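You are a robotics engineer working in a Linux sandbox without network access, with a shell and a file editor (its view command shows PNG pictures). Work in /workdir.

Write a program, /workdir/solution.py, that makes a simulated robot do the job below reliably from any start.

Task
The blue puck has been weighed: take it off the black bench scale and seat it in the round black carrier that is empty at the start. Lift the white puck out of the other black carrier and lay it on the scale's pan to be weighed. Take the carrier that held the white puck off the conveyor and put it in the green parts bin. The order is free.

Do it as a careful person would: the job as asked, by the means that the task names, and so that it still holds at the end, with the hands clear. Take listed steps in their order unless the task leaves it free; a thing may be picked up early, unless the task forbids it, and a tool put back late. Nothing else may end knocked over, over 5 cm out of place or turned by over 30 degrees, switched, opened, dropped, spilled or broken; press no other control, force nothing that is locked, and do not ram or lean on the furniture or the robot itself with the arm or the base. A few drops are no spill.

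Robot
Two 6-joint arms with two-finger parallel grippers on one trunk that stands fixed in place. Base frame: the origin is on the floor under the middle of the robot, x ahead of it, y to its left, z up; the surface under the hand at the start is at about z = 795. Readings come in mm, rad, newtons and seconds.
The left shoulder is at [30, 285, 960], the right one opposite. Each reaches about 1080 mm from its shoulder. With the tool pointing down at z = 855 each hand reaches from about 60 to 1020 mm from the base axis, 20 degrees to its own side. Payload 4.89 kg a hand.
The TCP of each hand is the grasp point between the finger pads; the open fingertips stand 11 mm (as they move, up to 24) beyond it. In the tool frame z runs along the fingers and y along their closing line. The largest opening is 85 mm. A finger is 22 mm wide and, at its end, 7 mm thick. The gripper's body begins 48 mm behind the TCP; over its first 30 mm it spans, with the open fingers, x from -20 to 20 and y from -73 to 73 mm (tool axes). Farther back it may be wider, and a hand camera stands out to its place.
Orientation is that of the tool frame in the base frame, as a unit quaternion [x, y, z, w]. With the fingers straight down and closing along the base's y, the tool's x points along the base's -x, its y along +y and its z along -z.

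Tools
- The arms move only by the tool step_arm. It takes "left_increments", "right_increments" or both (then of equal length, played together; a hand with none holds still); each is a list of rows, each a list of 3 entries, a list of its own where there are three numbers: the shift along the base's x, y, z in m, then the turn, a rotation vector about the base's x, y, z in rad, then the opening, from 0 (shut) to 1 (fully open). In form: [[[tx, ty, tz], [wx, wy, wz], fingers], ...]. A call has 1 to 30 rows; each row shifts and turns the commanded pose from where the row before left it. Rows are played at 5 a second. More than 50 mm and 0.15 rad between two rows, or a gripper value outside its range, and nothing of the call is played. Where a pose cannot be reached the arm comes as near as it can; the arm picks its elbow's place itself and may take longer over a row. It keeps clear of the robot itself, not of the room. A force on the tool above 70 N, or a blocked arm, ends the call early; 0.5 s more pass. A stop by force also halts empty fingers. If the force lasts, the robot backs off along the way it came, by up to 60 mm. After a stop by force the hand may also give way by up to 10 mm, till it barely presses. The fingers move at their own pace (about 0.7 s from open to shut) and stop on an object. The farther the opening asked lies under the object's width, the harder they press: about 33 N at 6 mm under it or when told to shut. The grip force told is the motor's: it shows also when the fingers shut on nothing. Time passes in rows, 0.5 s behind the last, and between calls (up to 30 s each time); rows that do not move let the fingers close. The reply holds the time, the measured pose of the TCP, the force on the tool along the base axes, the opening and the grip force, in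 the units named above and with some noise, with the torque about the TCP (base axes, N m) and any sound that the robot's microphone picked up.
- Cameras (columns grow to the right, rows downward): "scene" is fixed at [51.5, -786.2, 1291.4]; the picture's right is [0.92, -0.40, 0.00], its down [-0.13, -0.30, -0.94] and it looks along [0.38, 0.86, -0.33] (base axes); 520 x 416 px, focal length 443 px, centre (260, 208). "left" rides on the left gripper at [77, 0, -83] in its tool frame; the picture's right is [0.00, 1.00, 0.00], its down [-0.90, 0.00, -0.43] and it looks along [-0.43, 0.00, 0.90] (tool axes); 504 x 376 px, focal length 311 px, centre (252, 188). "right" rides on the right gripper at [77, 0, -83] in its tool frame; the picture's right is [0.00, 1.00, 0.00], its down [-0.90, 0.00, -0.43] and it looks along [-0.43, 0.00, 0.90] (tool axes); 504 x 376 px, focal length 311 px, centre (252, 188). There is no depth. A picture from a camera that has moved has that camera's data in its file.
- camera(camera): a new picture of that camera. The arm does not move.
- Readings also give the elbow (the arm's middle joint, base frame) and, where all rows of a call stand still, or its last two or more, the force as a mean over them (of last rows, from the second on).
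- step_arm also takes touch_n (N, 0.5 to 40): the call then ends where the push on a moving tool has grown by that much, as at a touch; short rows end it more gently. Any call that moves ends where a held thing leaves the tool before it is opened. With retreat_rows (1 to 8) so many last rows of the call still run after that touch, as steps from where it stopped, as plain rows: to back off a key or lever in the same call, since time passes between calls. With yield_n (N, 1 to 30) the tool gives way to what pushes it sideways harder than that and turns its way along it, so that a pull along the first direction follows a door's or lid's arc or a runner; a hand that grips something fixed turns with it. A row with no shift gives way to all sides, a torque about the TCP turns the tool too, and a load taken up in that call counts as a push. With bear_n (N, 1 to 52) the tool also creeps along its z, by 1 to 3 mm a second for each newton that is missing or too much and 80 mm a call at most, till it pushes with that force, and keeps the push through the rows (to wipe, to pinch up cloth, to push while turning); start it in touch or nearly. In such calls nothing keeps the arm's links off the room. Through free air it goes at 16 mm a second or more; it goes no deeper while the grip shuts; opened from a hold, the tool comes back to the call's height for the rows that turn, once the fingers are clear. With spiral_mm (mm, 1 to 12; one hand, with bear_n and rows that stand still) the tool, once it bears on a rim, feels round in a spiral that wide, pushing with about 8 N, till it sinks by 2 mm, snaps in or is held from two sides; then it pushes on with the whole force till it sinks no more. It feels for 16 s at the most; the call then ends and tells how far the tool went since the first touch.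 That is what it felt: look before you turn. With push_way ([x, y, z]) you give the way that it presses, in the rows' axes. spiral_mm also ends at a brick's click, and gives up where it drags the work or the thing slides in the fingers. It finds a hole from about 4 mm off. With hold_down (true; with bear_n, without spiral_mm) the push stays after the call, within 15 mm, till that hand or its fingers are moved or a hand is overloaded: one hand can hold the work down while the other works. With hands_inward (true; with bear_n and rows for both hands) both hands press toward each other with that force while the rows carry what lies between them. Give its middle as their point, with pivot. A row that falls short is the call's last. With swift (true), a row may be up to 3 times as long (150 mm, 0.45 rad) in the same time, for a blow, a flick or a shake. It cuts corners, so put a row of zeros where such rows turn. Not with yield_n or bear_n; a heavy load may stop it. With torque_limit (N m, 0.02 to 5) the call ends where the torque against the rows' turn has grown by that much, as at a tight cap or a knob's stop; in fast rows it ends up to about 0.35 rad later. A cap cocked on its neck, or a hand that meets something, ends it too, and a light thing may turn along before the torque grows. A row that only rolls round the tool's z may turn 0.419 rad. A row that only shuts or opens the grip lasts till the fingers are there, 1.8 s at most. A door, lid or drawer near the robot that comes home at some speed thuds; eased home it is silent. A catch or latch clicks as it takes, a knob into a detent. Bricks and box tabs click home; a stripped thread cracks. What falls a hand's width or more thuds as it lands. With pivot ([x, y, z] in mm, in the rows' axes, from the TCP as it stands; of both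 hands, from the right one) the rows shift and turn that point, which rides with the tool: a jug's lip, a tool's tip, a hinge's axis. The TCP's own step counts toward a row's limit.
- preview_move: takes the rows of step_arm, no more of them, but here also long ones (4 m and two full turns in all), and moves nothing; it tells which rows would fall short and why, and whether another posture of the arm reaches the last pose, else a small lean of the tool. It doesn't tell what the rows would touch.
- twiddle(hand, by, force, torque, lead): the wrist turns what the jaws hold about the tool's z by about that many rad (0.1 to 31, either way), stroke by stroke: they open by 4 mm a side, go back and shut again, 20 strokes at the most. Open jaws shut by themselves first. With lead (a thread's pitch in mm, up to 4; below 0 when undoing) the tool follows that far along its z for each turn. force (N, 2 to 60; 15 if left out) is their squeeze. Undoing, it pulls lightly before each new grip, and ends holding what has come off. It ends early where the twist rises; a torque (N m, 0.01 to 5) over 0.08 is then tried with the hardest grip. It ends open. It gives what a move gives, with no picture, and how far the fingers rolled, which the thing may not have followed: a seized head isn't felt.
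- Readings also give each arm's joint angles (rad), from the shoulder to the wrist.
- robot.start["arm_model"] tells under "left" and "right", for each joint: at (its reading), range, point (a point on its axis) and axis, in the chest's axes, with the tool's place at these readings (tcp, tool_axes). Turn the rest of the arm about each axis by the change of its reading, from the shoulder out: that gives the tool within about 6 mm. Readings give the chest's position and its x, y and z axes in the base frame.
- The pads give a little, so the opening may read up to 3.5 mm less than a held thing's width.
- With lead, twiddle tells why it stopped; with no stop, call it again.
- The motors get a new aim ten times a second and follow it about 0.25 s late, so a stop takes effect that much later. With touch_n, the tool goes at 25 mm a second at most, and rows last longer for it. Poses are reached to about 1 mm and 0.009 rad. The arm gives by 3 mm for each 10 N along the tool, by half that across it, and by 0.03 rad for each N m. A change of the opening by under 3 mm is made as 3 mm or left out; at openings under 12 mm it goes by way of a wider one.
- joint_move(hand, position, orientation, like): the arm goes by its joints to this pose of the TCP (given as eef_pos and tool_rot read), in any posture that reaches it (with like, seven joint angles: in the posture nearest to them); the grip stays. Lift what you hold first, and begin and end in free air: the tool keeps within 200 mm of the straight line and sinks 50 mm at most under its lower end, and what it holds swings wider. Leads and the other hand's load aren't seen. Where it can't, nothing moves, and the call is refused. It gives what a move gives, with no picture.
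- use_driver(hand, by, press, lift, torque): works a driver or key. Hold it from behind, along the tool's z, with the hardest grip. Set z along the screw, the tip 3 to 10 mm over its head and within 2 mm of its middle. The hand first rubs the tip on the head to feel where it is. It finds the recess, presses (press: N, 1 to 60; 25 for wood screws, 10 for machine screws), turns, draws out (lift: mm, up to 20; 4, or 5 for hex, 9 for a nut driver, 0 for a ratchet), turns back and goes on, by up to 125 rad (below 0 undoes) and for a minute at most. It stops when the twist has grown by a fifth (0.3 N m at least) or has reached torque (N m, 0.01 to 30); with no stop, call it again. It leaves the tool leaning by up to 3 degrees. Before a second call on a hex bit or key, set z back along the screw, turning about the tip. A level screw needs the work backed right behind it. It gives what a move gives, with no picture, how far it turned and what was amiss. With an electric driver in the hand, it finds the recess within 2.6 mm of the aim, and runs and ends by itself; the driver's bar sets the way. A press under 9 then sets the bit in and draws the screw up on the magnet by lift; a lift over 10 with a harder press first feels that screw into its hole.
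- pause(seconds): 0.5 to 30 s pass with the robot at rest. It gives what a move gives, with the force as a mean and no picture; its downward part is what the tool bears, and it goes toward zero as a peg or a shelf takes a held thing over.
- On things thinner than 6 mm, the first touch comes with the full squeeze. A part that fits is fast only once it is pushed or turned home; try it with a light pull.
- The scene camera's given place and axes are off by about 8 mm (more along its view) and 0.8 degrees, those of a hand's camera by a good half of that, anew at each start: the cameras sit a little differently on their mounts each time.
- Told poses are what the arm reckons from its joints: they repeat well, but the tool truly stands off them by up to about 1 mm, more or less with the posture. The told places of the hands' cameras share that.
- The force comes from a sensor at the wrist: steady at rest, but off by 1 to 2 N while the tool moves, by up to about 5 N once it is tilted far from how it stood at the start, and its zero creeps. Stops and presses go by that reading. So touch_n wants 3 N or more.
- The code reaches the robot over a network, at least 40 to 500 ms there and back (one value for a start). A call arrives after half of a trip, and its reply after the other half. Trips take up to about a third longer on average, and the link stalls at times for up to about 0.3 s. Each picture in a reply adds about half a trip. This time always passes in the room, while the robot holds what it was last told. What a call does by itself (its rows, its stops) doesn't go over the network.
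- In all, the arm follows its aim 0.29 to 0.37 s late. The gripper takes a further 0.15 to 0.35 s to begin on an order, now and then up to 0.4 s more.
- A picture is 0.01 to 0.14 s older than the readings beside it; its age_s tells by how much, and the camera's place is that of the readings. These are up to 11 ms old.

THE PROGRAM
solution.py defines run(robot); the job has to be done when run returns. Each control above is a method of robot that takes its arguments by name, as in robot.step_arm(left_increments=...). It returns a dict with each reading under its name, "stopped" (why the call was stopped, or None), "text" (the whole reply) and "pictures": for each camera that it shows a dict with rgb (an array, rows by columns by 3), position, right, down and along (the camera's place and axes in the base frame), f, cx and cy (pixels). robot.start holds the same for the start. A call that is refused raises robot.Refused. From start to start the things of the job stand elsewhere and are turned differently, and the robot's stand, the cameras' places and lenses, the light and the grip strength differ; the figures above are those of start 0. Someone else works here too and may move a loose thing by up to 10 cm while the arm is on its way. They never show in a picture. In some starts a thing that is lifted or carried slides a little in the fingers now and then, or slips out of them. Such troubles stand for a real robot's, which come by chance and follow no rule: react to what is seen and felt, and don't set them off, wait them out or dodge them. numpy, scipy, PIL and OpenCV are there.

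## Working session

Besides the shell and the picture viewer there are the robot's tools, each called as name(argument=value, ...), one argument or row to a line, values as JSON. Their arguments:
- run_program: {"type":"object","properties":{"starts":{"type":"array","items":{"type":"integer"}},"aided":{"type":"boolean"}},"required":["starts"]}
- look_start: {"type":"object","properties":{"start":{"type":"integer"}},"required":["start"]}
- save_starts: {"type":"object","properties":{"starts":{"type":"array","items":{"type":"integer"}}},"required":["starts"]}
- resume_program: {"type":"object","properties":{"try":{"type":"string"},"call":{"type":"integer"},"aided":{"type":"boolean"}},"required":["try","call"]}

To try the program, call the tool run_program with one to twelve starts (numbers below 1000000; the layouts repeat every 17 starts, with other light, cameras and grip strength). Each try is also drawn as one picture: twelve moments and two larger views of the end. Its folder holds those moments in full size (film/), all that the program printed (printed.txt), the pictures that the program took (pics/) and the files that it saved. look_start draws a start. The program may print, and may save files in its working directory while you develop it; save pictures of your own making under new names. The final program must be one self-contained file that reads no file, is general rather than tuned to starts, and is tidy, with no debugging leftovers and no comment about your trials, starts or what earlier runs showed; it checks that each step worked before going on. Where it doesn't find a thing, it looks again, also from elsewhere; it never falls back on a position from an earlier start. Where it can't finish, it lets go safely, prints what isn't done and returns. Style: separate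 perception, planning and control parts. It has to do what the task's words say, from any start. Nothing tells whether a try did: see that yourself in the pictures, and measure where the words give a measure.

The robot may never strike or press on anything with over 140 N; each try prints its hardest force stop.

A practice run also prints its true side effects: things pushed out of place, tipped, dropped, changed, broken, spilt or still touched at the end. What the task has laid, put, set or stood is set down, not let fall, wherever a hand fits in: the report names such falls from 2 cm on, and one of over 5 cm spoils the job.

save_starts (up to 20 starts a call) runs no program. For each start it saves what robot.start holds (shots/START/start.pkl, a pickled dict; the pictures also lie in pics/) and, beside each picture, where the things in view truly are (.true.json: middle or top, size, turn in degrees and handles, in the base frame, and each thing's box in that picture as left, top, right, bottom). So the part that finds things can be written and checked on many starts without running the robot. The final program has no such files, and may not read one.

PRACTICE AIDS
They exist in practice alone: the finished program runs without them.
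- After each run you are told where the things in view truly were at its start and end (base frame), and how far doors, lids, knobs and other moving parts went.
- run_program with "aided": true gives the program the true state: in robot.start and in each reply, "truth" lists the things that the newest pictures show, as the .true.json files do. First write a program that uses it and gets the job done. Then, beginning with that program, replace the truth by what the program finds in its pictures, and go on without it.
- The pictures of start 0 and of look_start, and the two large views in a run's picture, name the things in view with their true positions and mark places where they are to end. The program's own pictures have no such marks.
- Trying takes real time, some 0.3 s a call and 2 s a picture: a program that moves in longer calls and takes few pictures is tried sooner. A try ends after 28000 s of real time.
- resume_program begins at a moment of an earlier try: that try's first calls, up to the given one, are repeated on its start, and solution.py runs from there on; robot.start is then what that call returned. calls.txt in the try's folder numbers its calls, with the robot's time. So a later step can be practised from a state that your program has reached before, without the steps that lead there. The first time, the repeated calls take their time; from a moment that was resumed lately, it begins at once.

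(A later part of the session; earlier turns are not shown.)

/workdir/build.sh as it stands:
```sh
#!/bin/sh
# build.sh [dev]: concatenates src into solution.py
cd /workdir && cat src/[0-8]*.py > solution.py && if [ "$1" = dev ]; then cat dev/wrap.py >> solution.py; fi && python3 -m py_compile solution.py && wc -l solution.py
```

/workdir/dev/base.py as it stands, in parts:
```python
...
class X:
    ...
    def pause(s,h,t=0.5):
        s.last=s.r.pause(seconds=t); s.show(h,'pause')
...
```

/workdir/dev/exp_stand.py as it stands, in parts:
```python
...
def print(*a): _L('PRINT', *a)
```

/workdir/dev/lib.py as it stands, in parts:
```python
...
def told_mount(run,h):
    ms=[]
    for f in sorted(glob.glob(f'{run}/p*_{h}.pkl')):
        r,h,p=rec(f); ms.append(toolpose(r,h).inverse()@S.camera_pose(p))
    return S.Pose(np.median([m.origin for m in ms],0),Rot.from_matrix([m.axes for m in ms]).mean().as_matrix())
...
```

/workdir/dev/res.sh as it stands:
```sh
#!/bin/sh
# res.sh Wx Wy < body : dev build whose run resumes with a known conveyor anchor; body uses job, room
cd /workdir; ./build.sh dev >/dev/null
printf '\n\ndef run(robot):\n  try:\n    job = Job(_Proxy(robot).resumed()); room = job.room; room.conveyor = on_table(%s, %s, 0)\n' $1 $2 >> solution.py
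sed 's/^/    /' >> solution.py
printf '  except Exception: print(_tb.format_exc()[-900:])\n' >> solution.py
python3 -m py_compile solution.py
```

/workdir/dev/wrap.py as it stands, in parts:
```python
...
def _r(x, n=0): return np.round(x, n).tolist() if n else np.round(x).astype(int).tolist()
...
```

```bash
cd /workdir; sed -n 1,75p runs/037_start5/log.txt | cut -c1-230
```

```text
1 t100.7 left 1  [772.4, 226.0, 1033.0] yaw 60 tip 0 F [-0.4, -0.2, 0.0] o 85.0 
3 t106.3 left 23  [567.9, 219.2, 1212.5] yaw -90 tip 28 F [-0.4, 0.7, -1.6] o 85.0 
5 t110.0 right 14  [701.6, -291.8, 965.7] yaw 0 tip 0 F [0.5, -0.4, 0.1] o 85.0 
6 PIC 0 right [699.9, -293.8, 964.7]  | puck[588, -85, 822] carrier[688, -290, 803] puck[800, 69, 804]180 K[805, 208, 951]21 K[688, -290, 801] S[570, -85, 804]
   spot carrier on the table [686.1, -293.8, 801.5] tilt 0 sup 1.00 0.0s
8 t112.7 right 6  [625.0, -81.0, 907.2] yaw 0 tip 0 F [0.8, -0.2, -0.4] o 85.0 
9 PIC 1 right [623.2, -83.1, 906.9]  | puck[588, -85, 822] carrier[688, -290, 803] puck[800, 69, 804]180 K[805, 208, 951]21 S[570, -85, 804] K[688, -290, 801] bin[485, 375, 857]
   spot blue puck [586.2, -88.1, 822.1] tilt 0 sup 1.00 0.0s
11 t115.3 right 2  [588.5, -86.1, 868.3] yaw 0 tip 0 F [0.6, -0.3, 0.2] o 85.0 
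12 PIC 2 right [586.6, -88.3, 867.7]  | puck[588, -85, 822] carrier[688, -290, 803] puck[800, 69, 804]180 K[805, 208, 951]21 S[570, -85, 804] K[688, -290, 801] bin[485, 375, 857]
   spot blue puck [586.6, -87.8, 821.3] tilt 0 sup 0.97 0.0s
13 t116.5 right 1  [587.5, -85.7, 867.2] yaw 0 tip 0 F [0.6, -0.2, 0.1] o 85.0 
14 t119.7 right 12 {'touch_n': 4.0} [586.8, -88.2, 832.4] yaw 0 tip 0 F [0.5, -0.5, -0.2] o 85.0 
15 t121.7 right 1  [586.9, -88.2, 832.7] yaw 0 tip 0 F [0.5, -0.7, 2.1] o 76.0 
16 t122.9 right 2  [586.4, -88.3, 852.1] yaw 0 tip 0 F [0.5, -0.5, -1.3] o 76.0 
18 t128.8 right 11  [686.3, -294.4, 857.6] yaw 0 tip 0 F [0.5, 0.3, -1.5] o 76.0 
19 PIC 3 right [684.5, -296.6, 857.3] held [-1.6, -0.2, 10.9] tilt 0 sup 0.89 | puck[687, -294, 848] carrier[688, -290, 803] puck[800, 69, 804]180 K[805, 208, 951]21 K[688, -290, 801] S[570, -85, 804]
   spot carrier on the table [686.5, -293.1, 801.5] tilt 0 sup 0.95 0.0s
20 t131.0 right 6 {'touch_n': 4.0} [687.1, -290.6, 833.3] yaw 0 tip 0 F [0.0, -0.1, -1.1] o 76.0 
21 t132.0 right 1  [685.4, -293.2, 831.9] yaw 0 tip 1 F [0.2, -0.3, -0.8] o 76.0 
22 t133.5 right 5 {'touch_n': 4.0} [685.2, -293.5, 827.9] yaw 0 tip 1 F [0.1, -0.4, 0.7] o 76.0 stopped in row 4 (right hand): the force on the tool changed by as much as was a
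24 t138.1 right 5  [684.6, -293.3, 857.2] yaw 0 tip 1 F [0.3, -0.5, -1.5] o 76.0 
25 PIC 4 right [683.1, -295.3, 856.7] held [-1.6, -0.2, 10.9] tilt 0 sup 0.91 | puck[686, -293, 847] carrier[688, -290, 803] puck[800, 69, 804]180 K[805, 208, 951]21 K[688, -290, 801] S[570, -85, 804]
   spot carrier on the table [686.3, -292.9, 801.5] tilt 0 sup 0.97 0.0s
26 t140.1 right 5 {'touch_n': 4.0} [686.2, -290.3, 833.1] yaw 0 tip 0 F [0.1, 0.0, -1.1] o 76.0 
27 t141.1 right 1  [684.8, -292.3, 832.3] yaw 0 tip 0 F [0.2, -0.3, -1.2] o 76.0 
28 t142.4 right 5 {'touch_n': 4.0} [684.6, -292.8, 827.5] yaw 0 tip 0 F [0.4, 0.1, 0.7] o 76.0 stopped in row 4 (right hand): the force on the tool changed by as much as was a
30 t147.1 right 5  [684.7, -292.8, 857.5] yaw 0 tip 1 F [0.2, -0.4, -1.4] o 76.0 
31 PIC 5 right [683.0, -294.9, 856.8] held [-1.6, -0.1, 10.9] tilt 0 sup 0.91 | puck[686, -292, 847] carrier[688, -290, 803] puck[800, 69, 804]180 K[805, 208, 951]21 K[688, -290, 801] S[570, -85, 804]
   spot carrier on the table [686.4, -293.1, 801.5] tilt 0 sup 1.00 0.1s
32 t149.2 right 5 {'touch_n': 4.0} [686.8, -290.6, 833.0] yaw 0 tip 1 F [0.4, -0.4, -1.1] o 76.0 
33 t150.2 right 1  [684.7, -293.3, 832.2] yaw 0 tip 0 F [0.3, -0.4, -0.8] o 76.0 
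34 t151.7 right 5 {'touch_n': 4.0} [685.2, -293.2, 827.8] yaw 0 tip 0 F [0.3, 0.0, 0.5] o 76.0 stopped in row 4 (right hand): the force on the tool changed by as much as was a
36 t156.3 right 5  [684.7, -292.9, 857.3] yaw 0 tip 0 F [0.1, -0.5, -1.5] o 76.0 
37 PIC 6 right [682.6, -295.0, 856.9] held [-1.7, -0.2, 11.0] tilt 0 sup 0.91 | puck[686, -292, 847] carrier[688, -290, 803] puck[800, 69, 804]180 K[805, 208, 951]21 K[688, -290, 801] S[570, -85, 804]
   spot carrier on the table [686.4, -293.3, 801.5] tilt 0 sup 0.95 0.0s
38 t158.4 right 5 {'touch_n': 4.0} [686.8, -290.4, 832.7] yaw 0 tip 0 F [0.1, -0.4, -1.1] o 76.0 
39 t159.4 right 1  [684.4, -293.2, 832.6] yaw 0 tip 0 F [0.2, -0.2, -1.1] o 76.0 
40 t160.8 right 5 {'touch_n': 4.0} [684.5, -293.7, 827.7] yaw 0 tip 0 F [-0.1, -0.3, 0.9] o 76.0 stopped in row 4 (right hand): the force on the tool changed by as much as was a
42 t165.6 right 5  [684.8, -292.9, 857.4] yaw 0 tip 1 F [0.0, -0.4, -1.1] o 76.0 
43 PIC 7 right [683.2, -295.1, 857.1] held [-1.7, -0.1, 11.0] tilt 0 sup 0.91 | puck[686, -292, 847]1 carrier[688, -290, 803] puck[800, 69, 804]180 K[805, 208, 951]21 K[688, -290, 801] S[570, -85, 804]
   spot carrier on the table [686.5, -293.2, 801.5] tilt 0 sup 1.00 0.0s
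44 t167.6 right 5 {'touch_n': 4.0} [686.1, -291.4, 833.3] yaw 0 tip 0 F [-0.3, -0.3, -1.0] o 76.0 
45 t168.6 right 1  [685.4, -293.1, 832.5] yaw 0 tip 1 F [0.0, 0.1, -1.0] o 76.0 
46 t170.0 right 5 {'touch_n': 4.0} [684.6, -292.6, 827.8] yaw 0 tip 1 F [0.5, 0.2, 0.9] o 76.0 stopped in row 4 (right hand): the force on the tool changed by as much as was a
PRINT Setback: the blue puck does not go into the carrier.
48 t176.1 right 8  [564.9, -285.6, 835.0] yaw 0 tip 0 F [0.3, -0.1, -1.4] o 76.0 
49 t178.1 right 6 {'touch_n': 4.0} [564.9, -286.3, 814.8] yaw 0 tip 0 F [0.7, -0.1, 0.7] o 76.0 stopped in row 6 (right hand): the force on the tool changed by as much as was a
50 t179.5 right 1  [564.8, -286.3, 814.8] yaw 0 tip 0 F [0.4, 0.0, 0.5] o 84.6 
51 t181.0 right 4  [564.3, -285.8, 848.9] yaw 0 tip 0 F [-0.2, -0.4, 0.1] o 84.6 
53 t182.8 right 4  [701.3, -292.2, 959.1] yaw 0 tip 0 F [0.2, -0.3, 0.0] o 84.6 
54 PIC 8 right [699.8, -294.5, 958.8]  | puck[566, -286, 804] carrier[688, -290, 803] puck[800, 69, 804]180 K[805, 208, 951]21 K[688, -290, 801] S[570, -85, 804]
   spot carrier on the table [686.2, -294.1, 801.5] tilt 0 sup 0.99 0.0s
56 t184.6 right 3  [604.1, -282.8, 888.5] yaw 0 tip 0 F [0.4, -0.1, 0.3] o 84.6 
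57 PIC 9 right [602.0, -284.7, 888.1]  | puck[566, -286, 804] carrier[688, -290, 803] puck[800, 69, 804]180 K[805, 208, 951]21 K[688, -290, 801] S[570, -85, 804]
   spot blue puck [564.5, -288.8, 803.0] tilt 0 sup 1.00 0.0s
59 t186.6 right 2  [566.0, -286.8, 849.7] yaw 0 tip 0 F [0.6, -0.1, 0.6] o 84.6 
60 PIC 10 right [564.0, -289.0, 849.2]  | puck[566, -286, 804] carrier[688, -290, 803] puck[800, 69, 804]180 K[805, 208, 951]21 K[688, -290, 801] S[570, -85, 804]
   spot blue puck [565.1, -288.7, 802.7] tilt 0 sup 1.00 0.0s
61 t187.8 right 1  [567.5, -286.3, 848.1] yaw 0 tip 0 F [0.5, -0.3, 0.3] o 84.6 
62 t191.0 right 12 {'touch_n': 4.0} [564.9, -289.0, 815.0] yaw 0 tip 0 F [0.0, -0.6, -0.2] o 84.6 
63 t193.2 right 1  [565.0, -289.0, 815.2] yaw 0 tip 0 F [0.0, -0.5, 0.1] o 76.0 
64 t194.4 right 2  [564.8, -289.1, 834.7] yaw 0 tip 0 F [0.4, -0.5, -1.2] o 76.0 
66 t199.8 right 8  [686.3, -293.9, 859.2] yaw 0 tip 0 F [0.4, -0.3, -1.2] o 76.0 
67 PIC 11 right [684.7, -295.9, 858.7] held [-1.7, -0.2, 11.4] tilt 0 sup 0.89 | puck[687, -294, 848] carrier[688, -290, 803] puck[800, 69, 804]180 K[805, 208, 951]21 K[688, -290, 801] S[570, -85, 804]
   spot carrier on the table [686.5, -293.0, 801.5] tilt 0 sup 1.00 0.1s
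68 t202.0 right 6 {'touch_n': 4.0} [686.3, -290.9, 833.3] yaw 0 tip 0 F [0.3, 0.0, -1.1] o 76.0 
69 t203.0 right 1  [684.3, -293.1, 832.4] yaw 0 tip 0 F [0.2, -0.4, -0.9] o 76.0 
70 t204.4 right 5 {'touch_n': 4.0} [684.9, -292.7, 828.0] yaw 0 tip 0 F [0.8, -0.1, 0.4] o 76.0 stopped in row 4 (right hand): the force on the tool changed by as much as was a
72 t209.4 right 5  [684.9, -292.9, 857.7] yaw 0 tip 0 F [0.4, -0.3, -1.3] o 76.0 
73 PIC 12 right [683.1, -294.9, 857.4] held [-1.7, -0.2, 11.4] tilt 0 sup 0.87 | puck[686, -293, 847] carrier[688, -290, 803] puck[800, 69, 804]180 K[805, 208, 951]21 K[688, -290, 801] S[570, -85, 804]
   spot carrier on the table [686.4, -293.1, 801.5] tilt 0 sup 0.95 0.0s
74 t211.4 right 5 {'touch_n': 4.0} [686.1, -290.6, 833.8] yaw 0 tip 0 F [0.3, -0.4, -1.2] o 76.0 
75 t212.4 right 1  [685.1, -292.6, 832.4] yaw 0 tip 0 F [0.3, -0.1, -1.0] o 76.0 
76 t213.9 right 5 {'touch_n': 4.0} [684.8, -293.2, 828.0] yaw 0 tip 0 F [0.6, 0.0, 0.5] o 76.0 stopped in row 5 (right hand): the force on the tool changed by as much as was a
```

```bash
cd /workdir; cat src/1_perception.py
```

```text
# ======================================================================================
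# Perception
# ======================================================================================

def camera_pose(picture):
    axes = np.column_stack([picture["right"], picture["down"], picture["along"]])
    return Pose(np.array(picture["position"], float), Rotation.from_matrix(axes).as_matrix())


class View:
    """A hand camera's picture, with the pose of the tool and the camera's place on it."""

    def __init__(self, picture, tool, mount, opening):
        self.picture, self.tool, self.opening = picture, tool, opening
        self.camera = tool @ mount
        self.focal = picture["f"]
        self.middle = np.array([picture["cx"], picture["cy"]]) - 0.5
        self.rgb = cv2.GaussianBlur(picture["rgb"].astype(np.float32), (0, 0), 0.7)
        self.hidden = np.zeros(self.rgb.shape[:2], np.uint8)
        tip, half = fingertip_reach(opening), opening / 2
        for side in (-1, 1):
            for xs, ys, zs in (((-12, 12), (half - 1, half + 15), (tip - 39, tip + 1)),
                               ((-19, 19), (half - 2, half + 42), (tip - 62, tip - 38))):
                self.hide(tool.to_outer(box_corners(xs, side * np.array(ys), zs)))

    @cached_property
    def brightness(self):
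        return self.rgb.mean(axis=2)

    @cached_property
    def darkness(self):
        return -self.rgb[..., 1]

    @cached_property
    def balanced(self):
        """The colours with the camera's cast taken out, as judged from pale, greyish areas."""
        pixels = self.rgb[::4, ::4].reshape(-1, 3)
        low, high = pixels.min(axis=1), pixels.max(axis=1)
        grey = pixels[(low > 60) & (high < 250) & (high - low < 0.2 * high)]
        if len(grey) < 200:
            return self.rgb
        return self.rgb / np.median(grey / grey.mean(axis=1, keepdims=True), axis=0)

    @cached_property
    def blueness(self):
        return self.balanced[..., 2] - self.balanced[..., 0]

    @cached_property
    def greenness(self):
        red, green, blue = np.moveaxis(self.balanced, 2, 0)
        return (green - np.maximum(red, blue)) / (green + 15)

    def project(self, points, camera=None):
        seen = (camera or self.camera).to_inner(points)
        return self.middle + self.focal * seen[..., :2] / np.maximum(seen[..., 2:], 5.0)

    def pixels_per_mm(self, point):
        return self.focal / np.linalg.norm(point - self.camera.origin)

    def onto_level(self, pixels, z):
        """Where the rays of these pixels meet the level plane at z."""
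        slopes = (np.asarray(pixels, float) - self.middle) / self.focal
        rays = np.concatenate([slopes, np.ones_like(slopes[..., :1])], -1) @ self.camera.axes.T
        depth = (self.camera.origin[2] - z) / np.maximum(-rays[..., 2:], 0.5)
        return self.camera.origin + rays * depth

    def hide(self, points):
        """Mark what lies behind the convex body with these corners as not seen."""
        cv2.fillConvexPoly(self.hidden, cv2.convexHull(self.project(points).round().astype(np.int32)), 1)

    def hide_disc(self, disc, margin=1.5):
        radius, half = disc.kind.radius + margin, disc.kind.height / 2
        self.hide(np.vstack([disc.circle(radius, half), disc.circle(radius, -half)]))

    def frames(self, pixels):
        rows, columns = self.hidden.shape
        return np.all((pixels >= 2) & (pixels <= [columns - 3, rows - 3]), axis=-1)

    def shows(self, pixels):
        return self.frames(pixels) & (sample(self.hidden, pixels) == 0)

    def level_at(self, channel, points):
        """The median of a channel over those of the points that are in view, or NaN."""
        pixels = self.project(points)
        values = sample(getattr(self, channel), pixels)[self.shows(pixels)]
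        return float(np.median(values)) if len(values) else np.nan

    def from_above(self, channel, z, cell):
        """The channel's slopes redrawn on the level plane at z, and each cell's place."""
        rows, columns = self.hidden.shape
        corners = self.onto_level([[0, 0], [columns, 0], [0, rows], [columns, rows]], z)
        low, high = corners.min(axis=0), corners.max(axis=0)
        xs, ys = np.meshgrid(np.arange(low[0], high[0], cell), np.arange(low[1], high[1], cell))
        places = np.stack([xs, ys, np.full_like(xs, z)], axis=-1)
        pixels = self.project(places)
        blur = 0.4 * cell * self.focal / (self.camera.origin[2] - z)
        image = sample(cv2.GaussianBlur(getattr(self, channel), (0, 0), blur), pixels)
        shown = cv2.erode(self.shows(pixels).astype(np.uint8), np.ones((3, 3), np.uint8))
        return soft_slopes(image, blur=0.8) * shown[..., None], places


def sample(image, pixels):
    grid = np.asarray(pixels, np.float32).reshape(len(pixels), -1, 2)
    values = cv2.remap(image, grid, None, cv2.INTER_LINEAR, borderMode=cv2.BORDER_REPLICATE)
    return values.reshape(np.shape(pixels)[:-1])


def soft_slopes(image, blur):
    """The image's gradient, with all clear edges brought to about the same strength."""
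    image = cv2.GaussianBlur(image, (0, 0), blur)
    slopes = np.stack([cv2.Sobel(image, -1, 1, 0), cv2.Sobel(image, -1, 0, 1)], axis=-1) / 8
    return slopes / (np.linalg.norm(slopes, axis=-1, keepdims=True) + 2.0)


def edge_slopes(image, pixels, normals, reach):
    """How steeply the image falls along each normal, at half-pixel offsets within reach."""
    offsets = np.arange(-reach - 1, reach + 1.01, 0.5)
    lines = pixels[:, None] + offsets[:, None] * normals[:, None]
    sideways = normals[:, None, ::-1] * [1.5, -1.5]
    profile = sum(sample(image, lines + k * sideways) for k in (-1, 0, 1)) / 3
    return offsets[1:-1], profile[:, :-2] - profile[:, 2:]


def steepest(offsets, slopes):
    """The offset and steepness of each line's best edge; nearer edges are preferred."""
    nearness = 1 - 0.4 * (offsets / offsets[-1]) ** 2
    peaks = (slopes[:, 1:-1] >= slopes[:, :-2]) & (slopes[:, 1:-1] >= slopes[:, 2:])
    best = np.argmax(np.where(peaks, (slopes * nearness)[:, 1:-1], 0), axis=1) + 1
    rows = np.arange(len(slopes))
    before, top, after = (slopes[rows, best + k] for k in (-1, 0, 1))
    nudge = np.clip(0.5 * (before - after) / np.minimum(before - 2 * top + after, -1e-6), -0.5, 0.5)
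    return offsets[best] + 0.5 * nudge, top * peaks[rows, best - 1]


def fit_edges(image, outline, start, spread, reach):
    """Move a model's outline, by up to about reach pixels, onto the edges in an image.

    outline(values) gives the model's pixels, their outward normals and which of them are in
    view; spread says how far each value may be expected to lie from its start.
    Returns the values and the share of the outline in view that lies on an edge.
    """
    start, spread = np.asarray(start, float), np.asarray(spread, float)
    values, first = start.copy(), max(4.0, round(reach))
    for reach in (first, first, max(3.0, first // 2), 3.0, 2.0, 2.0):
        pixels, normals, shown = outline(values)
        if shown.sum() < 16:
            return values, 0.0
        moved = [outline(values + step)[0] - pixels for step in np.diag(spread * 1e-3)]
        jacobian = np.column_stack([np.sum(m * normals, axis=1)[shown] * 1e3 for m in moved])
        offsets, steepness = steepest(*edge_slopes(image, pixels[shown], normals[shown], reach))
        clear = np.clip(steepness / max(0.5 * np.median(steepness), 2.0), 0, 1) ** 2
        step = np.zeros(len(values))
        for width in (reach, reach / 2, reach / 4, reach / 4):
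            weights = clear / (1 + ((offsets - jacobian @ step) / width) ** 2) ** 2
            step = np.linalg.solve(jacobian.T * weights @ jacobian + np.eye(len(values)),
                                   jacobian.T * weights @ offsets - (values - start) / spread)
        values = values + step * spread
    pixels, normals = pixels[shown], normals[shown]
    along = edge_slopes(image, pixels, normals[:, ::-1] * [1, -1], 0.0)[1][:, 1]
    on_edge = np.abs(offsets - jacobian @ step) < 1.0
    return values, float(np.mean(on_edge & (steepness > 1.5) & (np.abs(along) < 0.3 * steepness)))


def prism_outline(view, top, bottom):
    """Both face loops of a flat body in the picture; shown are the points that bound it."""
    loops = [view.project(top), view.project(bottom)]
    normals = []
    for loop in loops:
        across = unit(np.roll(loop, -1, axis=0) - np.roll(loop, 1, axis=0))[:, ::-1] * [1, -1]
        normals.append(across * np.sign(np.sum(across * (loop - loop.mean(axis=0)))))
    top_bounds = np.sum((loops[0] - loops[1]) * normals[0], axis=1) >= 0
    pixels = np.vstack(loops)
    return pixels, np.vstack(normals), np.concatenate([top_bounds, ~top_bounds]) & view.shows(pixels)


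def match_outline(slopes, points, normals):
    """For each cell, how well the slopes around it fall outward across this outline."""
    size = int(np.abs(points).max()) + 2
    kernel = np.zeros((2 * size + 1, 2 * size + 1, 2), np.float32)
    cells = np.round(points).astype(int) + size
    np.add.at(kernel, (cells[:, 1], cells[:, 0]), -normals / len(points))
    return sum(cv2.filter2D(slopes[..., k], -1, kernel[..., k], borderType=cv2.BORDER_CONSTANT)
               for k in (0, 1))


# ---- The camera's true place on the hand ----------------------------------------------

# Edges of an open finger pad, from the middle of its inner tip edge (tool axes, y outward):
# one end, the other end, and the way in which the picture gets darker.
PAD_EDGES = np.array([
    [(-10.9, 0, -33), (-10.9, 0, -6), (1, 0, 0)],
    [(-6, 0, -0.3), (6, 0, -0.3), (0, 0, -1)],
    [(11, 1.45, -35), (11, 1.45, -6), (0, -1, 0)],
    [(11, 6.6, -35), (11, 6.6, -18), (0, 1, 0)],
    [(11, 2.5, -37.8), (11, 6, -37.8), (0, 0, -1)],
    [(11, 0.5, -3.7), (11, 5, -3.7), (0, 0, -1)],
    [(8, 0, -37.7), (-8, 0, -37.7), (0, 0, -1)],
    [(7, 2.5, -37.8), (7, 6, -37.8), (-1, 0, 0)]])


def calibrate_mount(view, brightness):
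    """The camera's place on the tool at which the open finger pads match their picture."""
    told = view.tool.inverse() @ view.camera
    points = np.linspace(PAD_EDGES[:, 0], PAD_EDGES[:, 1], 10, axis=1)
    points = points + [0, view.opening / 2, fingertip_reach(view.opening)]
    points, darker = (np.concatenate([part, part * [1, -1, 1]]) for part in (points, PAD_EDGES[:, 2:]))

    def mount_at(values):
        return Pose(told.origin + values[:3], turn(values[3:]) @ told.axes)

    def outline(values):
        pixels, beside = (view.project(part, mount_at(values)) for part in (points, points + darker))
        across = unit(pixels[:, -1:] - pixels[:, :1])[..., ::-1] * [1, -1]
        normals = across * np.sign(np.sum(across * (beside - pixels), axis=-1, keepdims=True))
        return pixels.reshape(-1, 2), normals.reshape(-1, 2), view.frames(pixels).ravel()

    slopes = soft_slopes(brightness, blur=2.0)
    shifts = box_corners(*[np.arange(-18, 18.1, 1.5)] * 3)
    pixels = view.project(points.reshape(-1, 3)[::2] - shifts[:, None], told)
    normals = outline(np.zeros(6))[1][::2]
    scores = -sum(sample(slopes[..., k], pixels) * view.frames(pixels) @ normals[:, k] for k in (0, 1))
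    values, _ = fit_edges(brightness, outline, [*shifts[np.argmax(scores)], 0, 0, 0],
                          [5, 5, 5, 0.002, 0.002, 0.002], reach=5)
    return mount_at(values)


# ---- Pucks and carriers ---------------------------------------------------------------

def disc_outline(view, disc, sunk=0.0):
    """The disc's outline, without the lowest part of its wall up to the height sunk."""
    radius, half = disc.kind.radius - 0.2, disc.kind.height / 2 - 0.5
    return prism_outline(view, disc.circle(radius, half), disc.circle(radius, min(sunk - half, half)))


def fit_disc(view, guess, slack, tilt_slack=0.003, height_slack=15.0, sunk=0.0):
    """Fit a disc that lies within about slack of the guess to its outline in the picture.

    A glossy or shaded wall may blend with the ground; then the outline of the top fits better.
    """
    def disc_at(values):
        normal = turn_between(UP, guess.normal) @ turn([*values[3:], 0]) @ UP
        return replace(guess, centre=values[:3], normal=normal)

    def fit(sunk):
        values, support = fit_edges(getattr(view, guess.kind.channel),
                                    lambda values: disc_outline(view, disc_at(values), sunk),
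                                    [*guess.centre, 0, 0], [15, 15, height_slack, tilt_slack, tilt_slack],
                                    slack * view.pixels_per_mm(guess.centre))
        return replace(disc_at(values), support=support)

    whole = fit(sunk)
    if whole.support > 0.93:
        return whole
    top = fit(guess.kind.height)
    return top if top.support > whole.support + 0.06 else whole


def fit_lying(view, guess, slack):
    """Fit a disc as lying level, unless it fits clearly better leaning."""
    level = fit_disc(view, replace(guess, normal=UP), slack)
    if level.support > 0.9 and guess.tilt < 0.02:
        return level
    leaning = fit_disc(view, guess if guess.tilt > 0.02 else level, slack, tilt_slack=0.3)
    return leaning if leaning.support > level.support + 0.12 else level


def fit_on_table(view, guess, slack):
    """Fit a disc that is known to lie flat on the table."""
    centre = view.onto_level(view.project(guess.centre), TABLE_Z + guess.kind.height / 2)
    return fit_disc(view, replace(guess, centre=centre, normal=UP), slack, height_slack=0.1)


def fit_held(view, expected):
    """The disc between the fingers, which may have slid from where it is expected; or None."""
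    best = fit_disc(view, expected, slack=4)
    for sink, sideways in product((5, 10, 0, 15), (0, -6, 6)):
        if best.support > 0.8:
            break
        guess = replace(expected, centre=expected.centre - sink * UP + sideways * view.tool.axes[:, 0])
        best = max(best, fit_disc(view, guess, slack=5, tilt_slack=0.15), key=lambda disc: disc.support)
    return best if best.support > 0.6 else None


def circle_guesses(view, kind, lowest, highest):
    """Places between two heights where a level circle of the kind's size shows, best first."""
    normals = np.array([heading(a)[:2] for a in np.linspace(0, 2 * np.pi, 200, endpoint=False)])
    cell, found = kind.radius / 12, []
    camera_z = view.camera.origin[2]
    z = lowest + kind.height / 2
    while z < min(highest + kind.height, camera_z - 70):
        slopes, places = view.from_above(kind.channel, z, cell)
        score = match_outline(slopes, normals * kind.radius / cell, normals)
        peaks = (score >= cv2.dilate(score, np.ones((9, 9), np.uint8))) & (score > 0.27)
        found += zip(score[peaks], places[peaks])
        z += 0.05 * (camera_z - z)
    guesses = []
    for _, place in sorted(found, key=lambda item: -item[0]):
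        ray = unit(place - view.camera.origin)
        if all(np.linalg.norm(np.cross(other - view.camera.origin, ray)) > 12 for other in guesses):
            guesses.append(place)
    return guesses[:8]


def standing_guesses(view, kind):
    """Discs on their rims on the table whose outlines show in the picture, best first."""
    slopes = soft_slopes(getattr(view, kind.channel), blur=1.5) * (view.hidden == 0)[..., None]
    shifts = box_corners(*[np.arange(-36, 37, 4)] * 2, [0])[:, :2]
    rows, columns = view.hidden.shape
    found = []
    for middle in product(range(56, columns, 66), range(56, rows, 66)):
        centre = view.onto_level(middle, TABLE_Z + kind.radius)
        matches = []
        for yaw in np.radians(np.arange(0, 180, 15)):
            pixels, normals, shown = disc_outline(view, Disc(kind, centre, heading(yaw)))
            scores = -sum(sample(slopes[..., k], pixels + shifts[:, None]) @ (normals[:, k] * shown)
                          for k in (0, 1)) / 72
            matches.append((scores.max(), *(middle + shifts[np.argmax(scores)]), yaw))
        found.append(max(matches))
    return [Disc(kind, view.onto_level(pixel, TABLE_Z + kind.radius), heading(yaw))
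            for score, *pixel, yaw in sorted(found, reverse=True)[:6] if score > 0.3]


def looks_like(view, disc):
    """Whether the disc's upper side has the colour of its kind."""
    radius, half = disc.kind.radius, disc.kind.height / 2
    if disc.kind is CARRIER:
        rim = disc.circle(radius - 4, half)
        around = view.level_at("darkness", disc.circle(radius + 12, -half))
        return view.level_at("darkness", rim) > 0.8 * around and view.level_at("greenness", rim) < 0.15
    face = np.vstack([disc.circle(radius * share, half) for share in (0.2, 0.5, 0.8)])
    if disc.stands:
        face = np.array(sorted(disc.circle(radius, 0), key=lambda point: -point[2])[:18])
    brightness = view.level_at("brightness", face)
    blue = view.level_at("blueness", face) / (brightness + 10)
    if disc.kind is BLUE_PUCK:
        return blue > 0.4
    if disc.stands:
        pixels, normals, shown = disc_outline(view, disc)
        around = sample(view.brightness, pixels + 5 * normals)[shown]
        return abs(blue) < 0.15 and np.mean(brightness > 1.08 * around) > 0.9
    patchy = any(view.level_at("brightness", part) < 0.6 * brightness for part in np.split(face, 36))
    return abs(blue) < 0.15 and brightness > np.median(view.brightness) and not patchy


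def is_convincing(view, disc, least_shown):
    share_shown = disc_outline(view, disc)[2].sum() / 72
    return disc.support > 0.72 and disc.support * share_shown > least_shown and looks_like(view, disc)


def find_discs(view, kind, lowest, highest):
    """All discs of a kind that lie between two heights in the picture, the surest first."""
    discs = []
    for place in circle_guesses(view, kind, lowest, highest):
        disc = fit_lying(view, Disc(kind, place, UP), slack=7)
        margin = 6 + 0.04 * (view.camera.origin[2] - disc.centre[2])
        if is_convincing(view, disc, least_shown=0.45) and lowest - margin < disc.lowest < highest + margin:
            discs.append(disc)
    discs.sort(key=lambda disc: -disc.support)
    return [disc for i, disc in enumerate(discs)
            if all(flat_distance(disc.centre, other.centre) > kind.radius for other in discs[:i])]


def find_standing(view, kind):
    """All discs of a kind that stand on their rims on the table."""
    discs = [fit_disc(view, guess, slack=6, tilt_slack=0.2, height_slack=1.0)
             for guess in standing_guesses(view, kind)]
    return [disc for disc in discs if disc.stands and abs(disc.lowest - TABLE_Z) < 5
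            and is_convincing(view, disc, least_shown=0.6)]


# ---- The scale ------------------------------------------------------------------------

def rectangle(length, width, count):
    """Points along a rectangle's sides, short of its corners, and their outward normals."""
    outward = np.repeat([heading(side * np.pi / 2) for side in range(4)], count, axis=0)
    along = np.cross(UP, outward) * np.tile(np.linspace(-0.8, 0.8, count), 4)[:, None]
    return (outward + along) * [length / 2, width / 2, 0], outward


def find_scale(view):
    """The frame of a dark slab with a pale display near its -x end, or None."""
    rim, rim_normals = rectangle(SCALE_LENGTH - 1.5, SCALE_WIDTH - 1, 24)
    display, display_normals = rectangle(*DISPLAY_SIZE, 12)
    display = display - [DISPLAY_OFFSET, 0, 0]
    cell, matches = 5.0, []
    slopes, places = view.from_above("darkness", TABLE_Z + SCALE_HEIGHT, cell)
    for yaw in np.radians(np.arange(0, 360, 4)):
        axes = turn(UP * yaw)[:2]
        score = match_outline(slopes, np.vstack([rim, display]) @ axes.T / cell,
                              np.vstack([rim_normals, -display_normals]) @ axes.T)
        matches.append((score.max(), *places.reshape(-1, 3)[np.argmax(score)][:2], yaw))

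    def outline(values):
        top = on_table(*values).shifted(UP * SCALE_HEIGHT)
        body = prism_outline(view, top.to_outer(rim - UP), top.to_outer(rim - 11 * UP))
        pixels, normals, shown = prism_outline(view, *[top.to_outer(display)] * 2)
        return [np.concatenate(pair) for pair in zip(body, (pixels, -normals, shown))]

    score, *start = max(matches)
    values, support = fit_edges(view.darkness, outline, start, [8, 8, 0.05],
                                8 * view.pixels_per_mm(on_table(*start).origin))
    top = on_table(*values).shifted(UP * SCALE_HEIGHT)
    pale = view.level_at("brightness", top.to_outer(0.8 * display - [0.2 * DISPLAY_OFFSET, 0, 0]))
    dark = view.level_at("brightness", top.to_outer(0.8 * rim))
    return on_table(*values) if score > 0.5 and support > 0.5 and pale > 1.6 * dark else None


# ---- The bin --------------------------------------------------------------------------

def bin_slabs():
    """The bin's floor and walls as x, y and z ranges in its own frame; x points to the low wall."""
    x, y, top = BIN_LENGTH / 2, BIN_WIDTH / 2, BIN_HEIGHT
    return [((-x, x), (-y, y), (0, BIN_FLOOR)),
            ((-x, x), (-y, BIN_WALL - y), (0, top)), ((-x, x), (y - BIN_WALL, y), (0, top)),
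            ((-x, BIN_WALL - x), (-y, y), (0, top)), ((x - BIN_WALL, x), (-y, y), (0, BIN_FRONT_HEIGHT))]


def find_bin(view, expected=None):
    """The frame in which the bin best covers the picture's large green patch, or None."""
    contours = cv2.findContours((view.greenness > 0.14).astype(np.uint8), cv2.RETR_EXTERNAL,
                                cv2.CHAIN_APPROX_NONE)[0]
    patch = max(contours, key=cv2.contourArea, default=None)
    if patch is None or cv2.contourArea(patch) < 4000:
        return None
    seen = view.hidden == 0
    green = cv2.drawContours(np.zeros_like(view.hidden), [patch], -1, 1, -1).astype(bool) & seen
    corners = np.array([box_corners(*slab) for slab in bin_slabs()])

    def mismatch(values):
        drawn = np.zeros_like(view.hidden)
        for slab in view.project(on_table(*values).to_outer(corners)):
            cv2.fillConvexPoly(drawn, cv2.convexHull((slab * 8).astype(np.int32)), 1, shift=3)
        return np.count_nonzero((drawn.view(bool) & seen) ^ green) / green.sum()

    def settle(start, rounds):
        simplex = np.vstack([start, start + np.diag([15, 15, 0.12])])
        return minimize(mismatch, start, method="Nelder-Mead",
                        options={"initial_simplex": simplex, "maxfev": rounds})

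    if expected is not None and mismatch([*expected.origin[:2], expected.yaw]) < 0.03:
        return expected
    x, y, _ = view.onto_level(patch[:, 0], TABLE_Z + 0.8 * BIN_HEIGHT).mean(axis=0)
    rough = sorted((settle(np.array([x, y, yaw]), 40) for yaw in np.arange(12) * np.pi / 6),
                   key=lambda fit: fit.fun)
    best = min((settle(fit.x, 100) for fit in rough[:3]), key=lambda fit: fit.fun)
    return on_table(*best.x) if best.fun < 0.2 else None


def shows_black_in_bin(view, frame):
    """Whether something black, lying in whatever way, covers part of the bin's floor."""
    xs, ys = (np.arange(15 - size / 2, size / 2 - 15, 2) for size in (BIN_LENGTH, BIN_WIDTH))
    pixels = view.project(frame.to_outer(box_corners(xs, ys, [BIN_FLOOR])))
    brightness, greenness = sample(view.brightness, pixels), sample(view.greenness, pixels)
    return np.mean(view.shows(pixels) & (greenness < 0.07) & (brightness < np.median(brightness))) > 0.03
```

```bash
cd /workdir; cat > dev/t14.py <<'EOF'
import re,glob,sys,numpy as np,collections
D=collections.defaultdict(list)
for f in sorted(glob.glob('/workdir/runs/0[23][681]_*/log.txt')):
    last={}
    for l in open(f):
        m=re.match(r'(\d+) t[\d.]+ (left|right) \d+ (\{.*\})? ?(\[.*?\]) yaw (-?\d+) tip (\d+)',l)
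        if m: last[m[2]]=(np.array(eval(m[4])),int(m[5]),int(m[6]),int(m[1]))
        m=re.match(r'(\d+) PIC \d+ (left|right) (\[.*?\])',l)
        if m and m[2] in last:
            p,y,t,n=last[m[2]]
            D[(m[2],int(round(y/45)*45),int(m[1])-n>1)].append(np.array(eval(m[3]))-p)
for k in sorted(D): 
    a=np.array(D[k]); print(k,len(a),a.mean(0).round(2),a.std(0).round(2),abs(a).max(0).round(1))
EOF
python3 dev/t14.py
dev/res.sh 896 164 <<'EOF'
r = job.robot
print(r._r.start['right_eef_pos'], r._r.start['right_tool_rot'], r.start['right_eef_pos'], r.start['right_tool_rot'], r.start['pictures']['right']['position'])
for i in range(3):
    rep = r.pause(seconds=0.5); c = r.camera(camera='right'); print(rep['right_eef_pos'], rep['right_tool_rot'], c['pictures']['right']['position'], c.get('right_eef_pos'))
print(job.right.told_mount.origin, job.left.told_mount.origin)
EOF
```

```text
('left', -135, False) 2 [-0.05  0.55  0.25] [0.15 0.05 0.35] [0.2 0.6 0.6]
('left', -90, False) 1 [ 0.2 -0.3 -0.2] [0. 0. 0.] [0.2 0.3 0.2]
('left', -45, False) 18 [-0.11 -0.04  0.04] [0.3  0.32 0.44] [0.6 0.6 1.3]
('left', 0, False) 715 [ 0.09  0.01 -0.04] [0.31 0.25 0.37] [1.3 0.7 1.7]
('left', 0, True) 36 [0.22 0.07 0.1 ] [0.22 0.28 0.31] [0.8 0.7 0.9]
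('left', 45, False) 66 [ 0.08  0.2  -0.09] [0.26 0.39 0.24] [0.7 0.9 0.6]
('left', 45, True) 1 [-0.7 -0.9  0.3] [0. 0. 0.] [0.7 0.9 0.3]
('left', 90, False) 4 [0.25 0.17 0.05] [0.21 0.13 0.32] [0.5 0.3 0.5]
('left', 90, True) 1 [ 0.  -0.2  0.1] [0. 0. 0.] [0.  0.2 0.1]
('right', -45, False) 3 [1.4 0.5 0.6] [0.14 0.14 0.22] [1.5 0.7 0.8]
('right', 0, False) 389 [-0.    0.04  0.04] [0.23 0.23 0.26] [1.2 1.1 1. ]
('right', 45, False) 2 [-0.9 -0.5  0.4] [0.1 0.2 0.2] [1.  0.7 0.6]
('right', 90, True) 39 [-0.06 -0.03 -0.14] [1.74 1.39 0.58] [3.  2.7 1.4]
```

resume_program(
  try="032_start5",
  call=85,
)

```text
start 5: the program ran to its end; ended at 103 s after 9 calls; force stops 0; side effects: puck was dropped, not set down; picture: runs/038_start5/film.png
truly, at the start (base frame, mm): puck middle [588.0, -85.0, 822.0], turned -90.0 degrees; carrier top [688.0, -290.0, 803.0], turned 123.0 degrees; puck middle [896.0, 164.0, 963.0], turned -90.0 degrees; bench scale pan top [588.0, -85.0, 813.0], turned -90.0 degrees; puck carrier middle [896.0, 164.0, 952.0], turned -90.0 degrees; good bin top [485.0, 375.0, 799.0], turned -174.0 degrees; parts bin middle [485.0, 375.0, 857.0], turned -174.0 degrees; bench scale tare button middle [484.0, -140.0, 814.0], slid to -0.0 (shut 0.0, open 2.0); bench scale middle [570.0, -85.0, 804.0], turned -90.0 degrees
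truly, at the end (base frame, mm): puck middle [588.0, -85.0, 822.0], turned -90.0 degrees; carrier top [688.0, -290.0, 803.0], turned 123.0 degrees; puck middle [800.0, 69.0, 804.0], turned -97.0 degrees; bench scale pan top [588.0, -85.0, 813.0], turned -90.0 degrees; puck carrier middle [805.0, 208.0, 951.0], turned -84.0 degrees; parts bin middle [485.0, 375.0, 857.0], turned -174.0 degrees; stop button middle [789.0, -367.0, 874.0], slid to -0.0 (shut 0.0, open 4.0); reset button middle [789.0, -429.0, 874.0], slid to -0.0 (shut 0.0, open 4.0); start button middle [789.0, -305.0, 874.0], slid to -0.0 (shut 0.0, open 4.0); jog button middle [789.0, -491.0, 874.0], slid to -0.0 (shut 0.0, open 4.0); bench scale middle [570.0, -85.0, 804.0], turned -90.0 degrees; read button middle [789.0, -553.0, 874.0], slid to -0.0 (shut 0.0, open 4.0); puck carrier middle [688.0, -290.0, 801.0], turned 123.0 degrees
truly, parts that move: bench scale tare button slides from 0 (shut) to 2 (open) mm: -0 at the start, -0 to -0 on the way, -0 at the end; stop button slides from 0 (shut) to 4 (open) mm: -0 at the start, -0 to -0 on the way, -0 at the end; reset button slides from 0 (shut) to 4 (open) mm: -0 at the start, -0 to -0 on the way, -0 at the end; start button slides from 0 (shut) to 4 (open) mm: -0 at the start, -0 to -0 on the way, -0 at the end; jog button slides from 0 (shut) to 4 (open) mm: -0 at the start, -0 to -0 on the way, -0 at the end; read button slides from 0 (shut) to 4 (open) mm: -0 at the start, -0 to -0 on the way, -0 at the end
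[569.7, -388.8, 1207.7] [-0.685, 0.686, 0.171, 0.175] [569.8, -388.8, 1207.6] [-0.685, 0.686, 0.171, 0.175] [ 567.8 -496.2 1244.8]
[569.8, -388.8, 1207.7] [-0.685, 0.686, 0.171, 0.175] [ 567.8 -496.2 1244.8] None
[569.8, -388.8, 1207.7] [-0.685, 0.686, 0.171, 0.175] [ 567.8 -496.2 1244.8] None
[569.8, -388.8, 1207.7] [-0.685, 0.686, 0.171, 0.175] [ 567.8 -496.2 1244.8] None
[ 76.8862534    1.5127929  -83.71866874] [ 77.36626305  -0.16335333 -83.97657208]
```

```bash
cd /workdir; python3 - <<'EOF'
import re,glob
for f in sorted(glob.glob('runs/02[68]_*/log.txt')+glob.glob('runs/031_*/log.txt')):
    L=open(f).read().split('\n')
    idx=[i for i,l in enumerate(L) if 'PIC' in l and 'held' in l and 'carrier on the table' in L[i+1]]
    zs=[]
    for i in idx:
        for l in L[i+2:i+6]:
            if 'PIC' in l: break
            m=re.search(r"touch_n.*?\[(.*?)\] yaw (-?\d+).*stopped",l)
            if m: zs.append((m[1].split(', ')[2],m[2]))
    if len(idx)>1 or any(abs(int(y))>5 for _,y in zs): print(f.split('/')[1],len(idx),zs)
EOF
grep -n "PRINT" runs/031_start64/log.txt runs/031_start63/log.txt; grep -n "K\[" runs/031_start64/log.txt | head -2; grep -c . runs/031_start64/log.txt
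```

```text
026_start45 2 [('826.0', '0'), ('824.4', '0')]
031_start63 1 [('826.8', '32')]
031_start64 1 [('826.5', '-61')]
031_start71 2 [('828.8', '0'), ('824.0', '0')]
runs/031_start64/log.txt:36:PRINT Setback: the blue puck slipped out of the fingers.
runs/031_start64/log.txt:52:PRINT Setback: the blue puck slipped out of the fingers.
runs/031_start64/log.txt:95:PRINT Setback: the white puck slipped out of the fingers.
runs/031_start64/log.txt:171:PRINT All three steps are done.
runs/031_start63/log.txt:37:PRINT Setback: the blue puck slipped out of the fingers.
runs/031_start63/log.txt:85:PRINT Setback: the white puck slipped out of the fingers.
runs/031_start63/log.txt:119:PRINT Setback: the white puck did not come to rest where it should.
runs/031_start63/log.txt:168:PRINT Setback: the conveyor's carrier slipped out of the fingers.
runs/031_start63/log.txt:199:PRINT All three steps are done.
171
```

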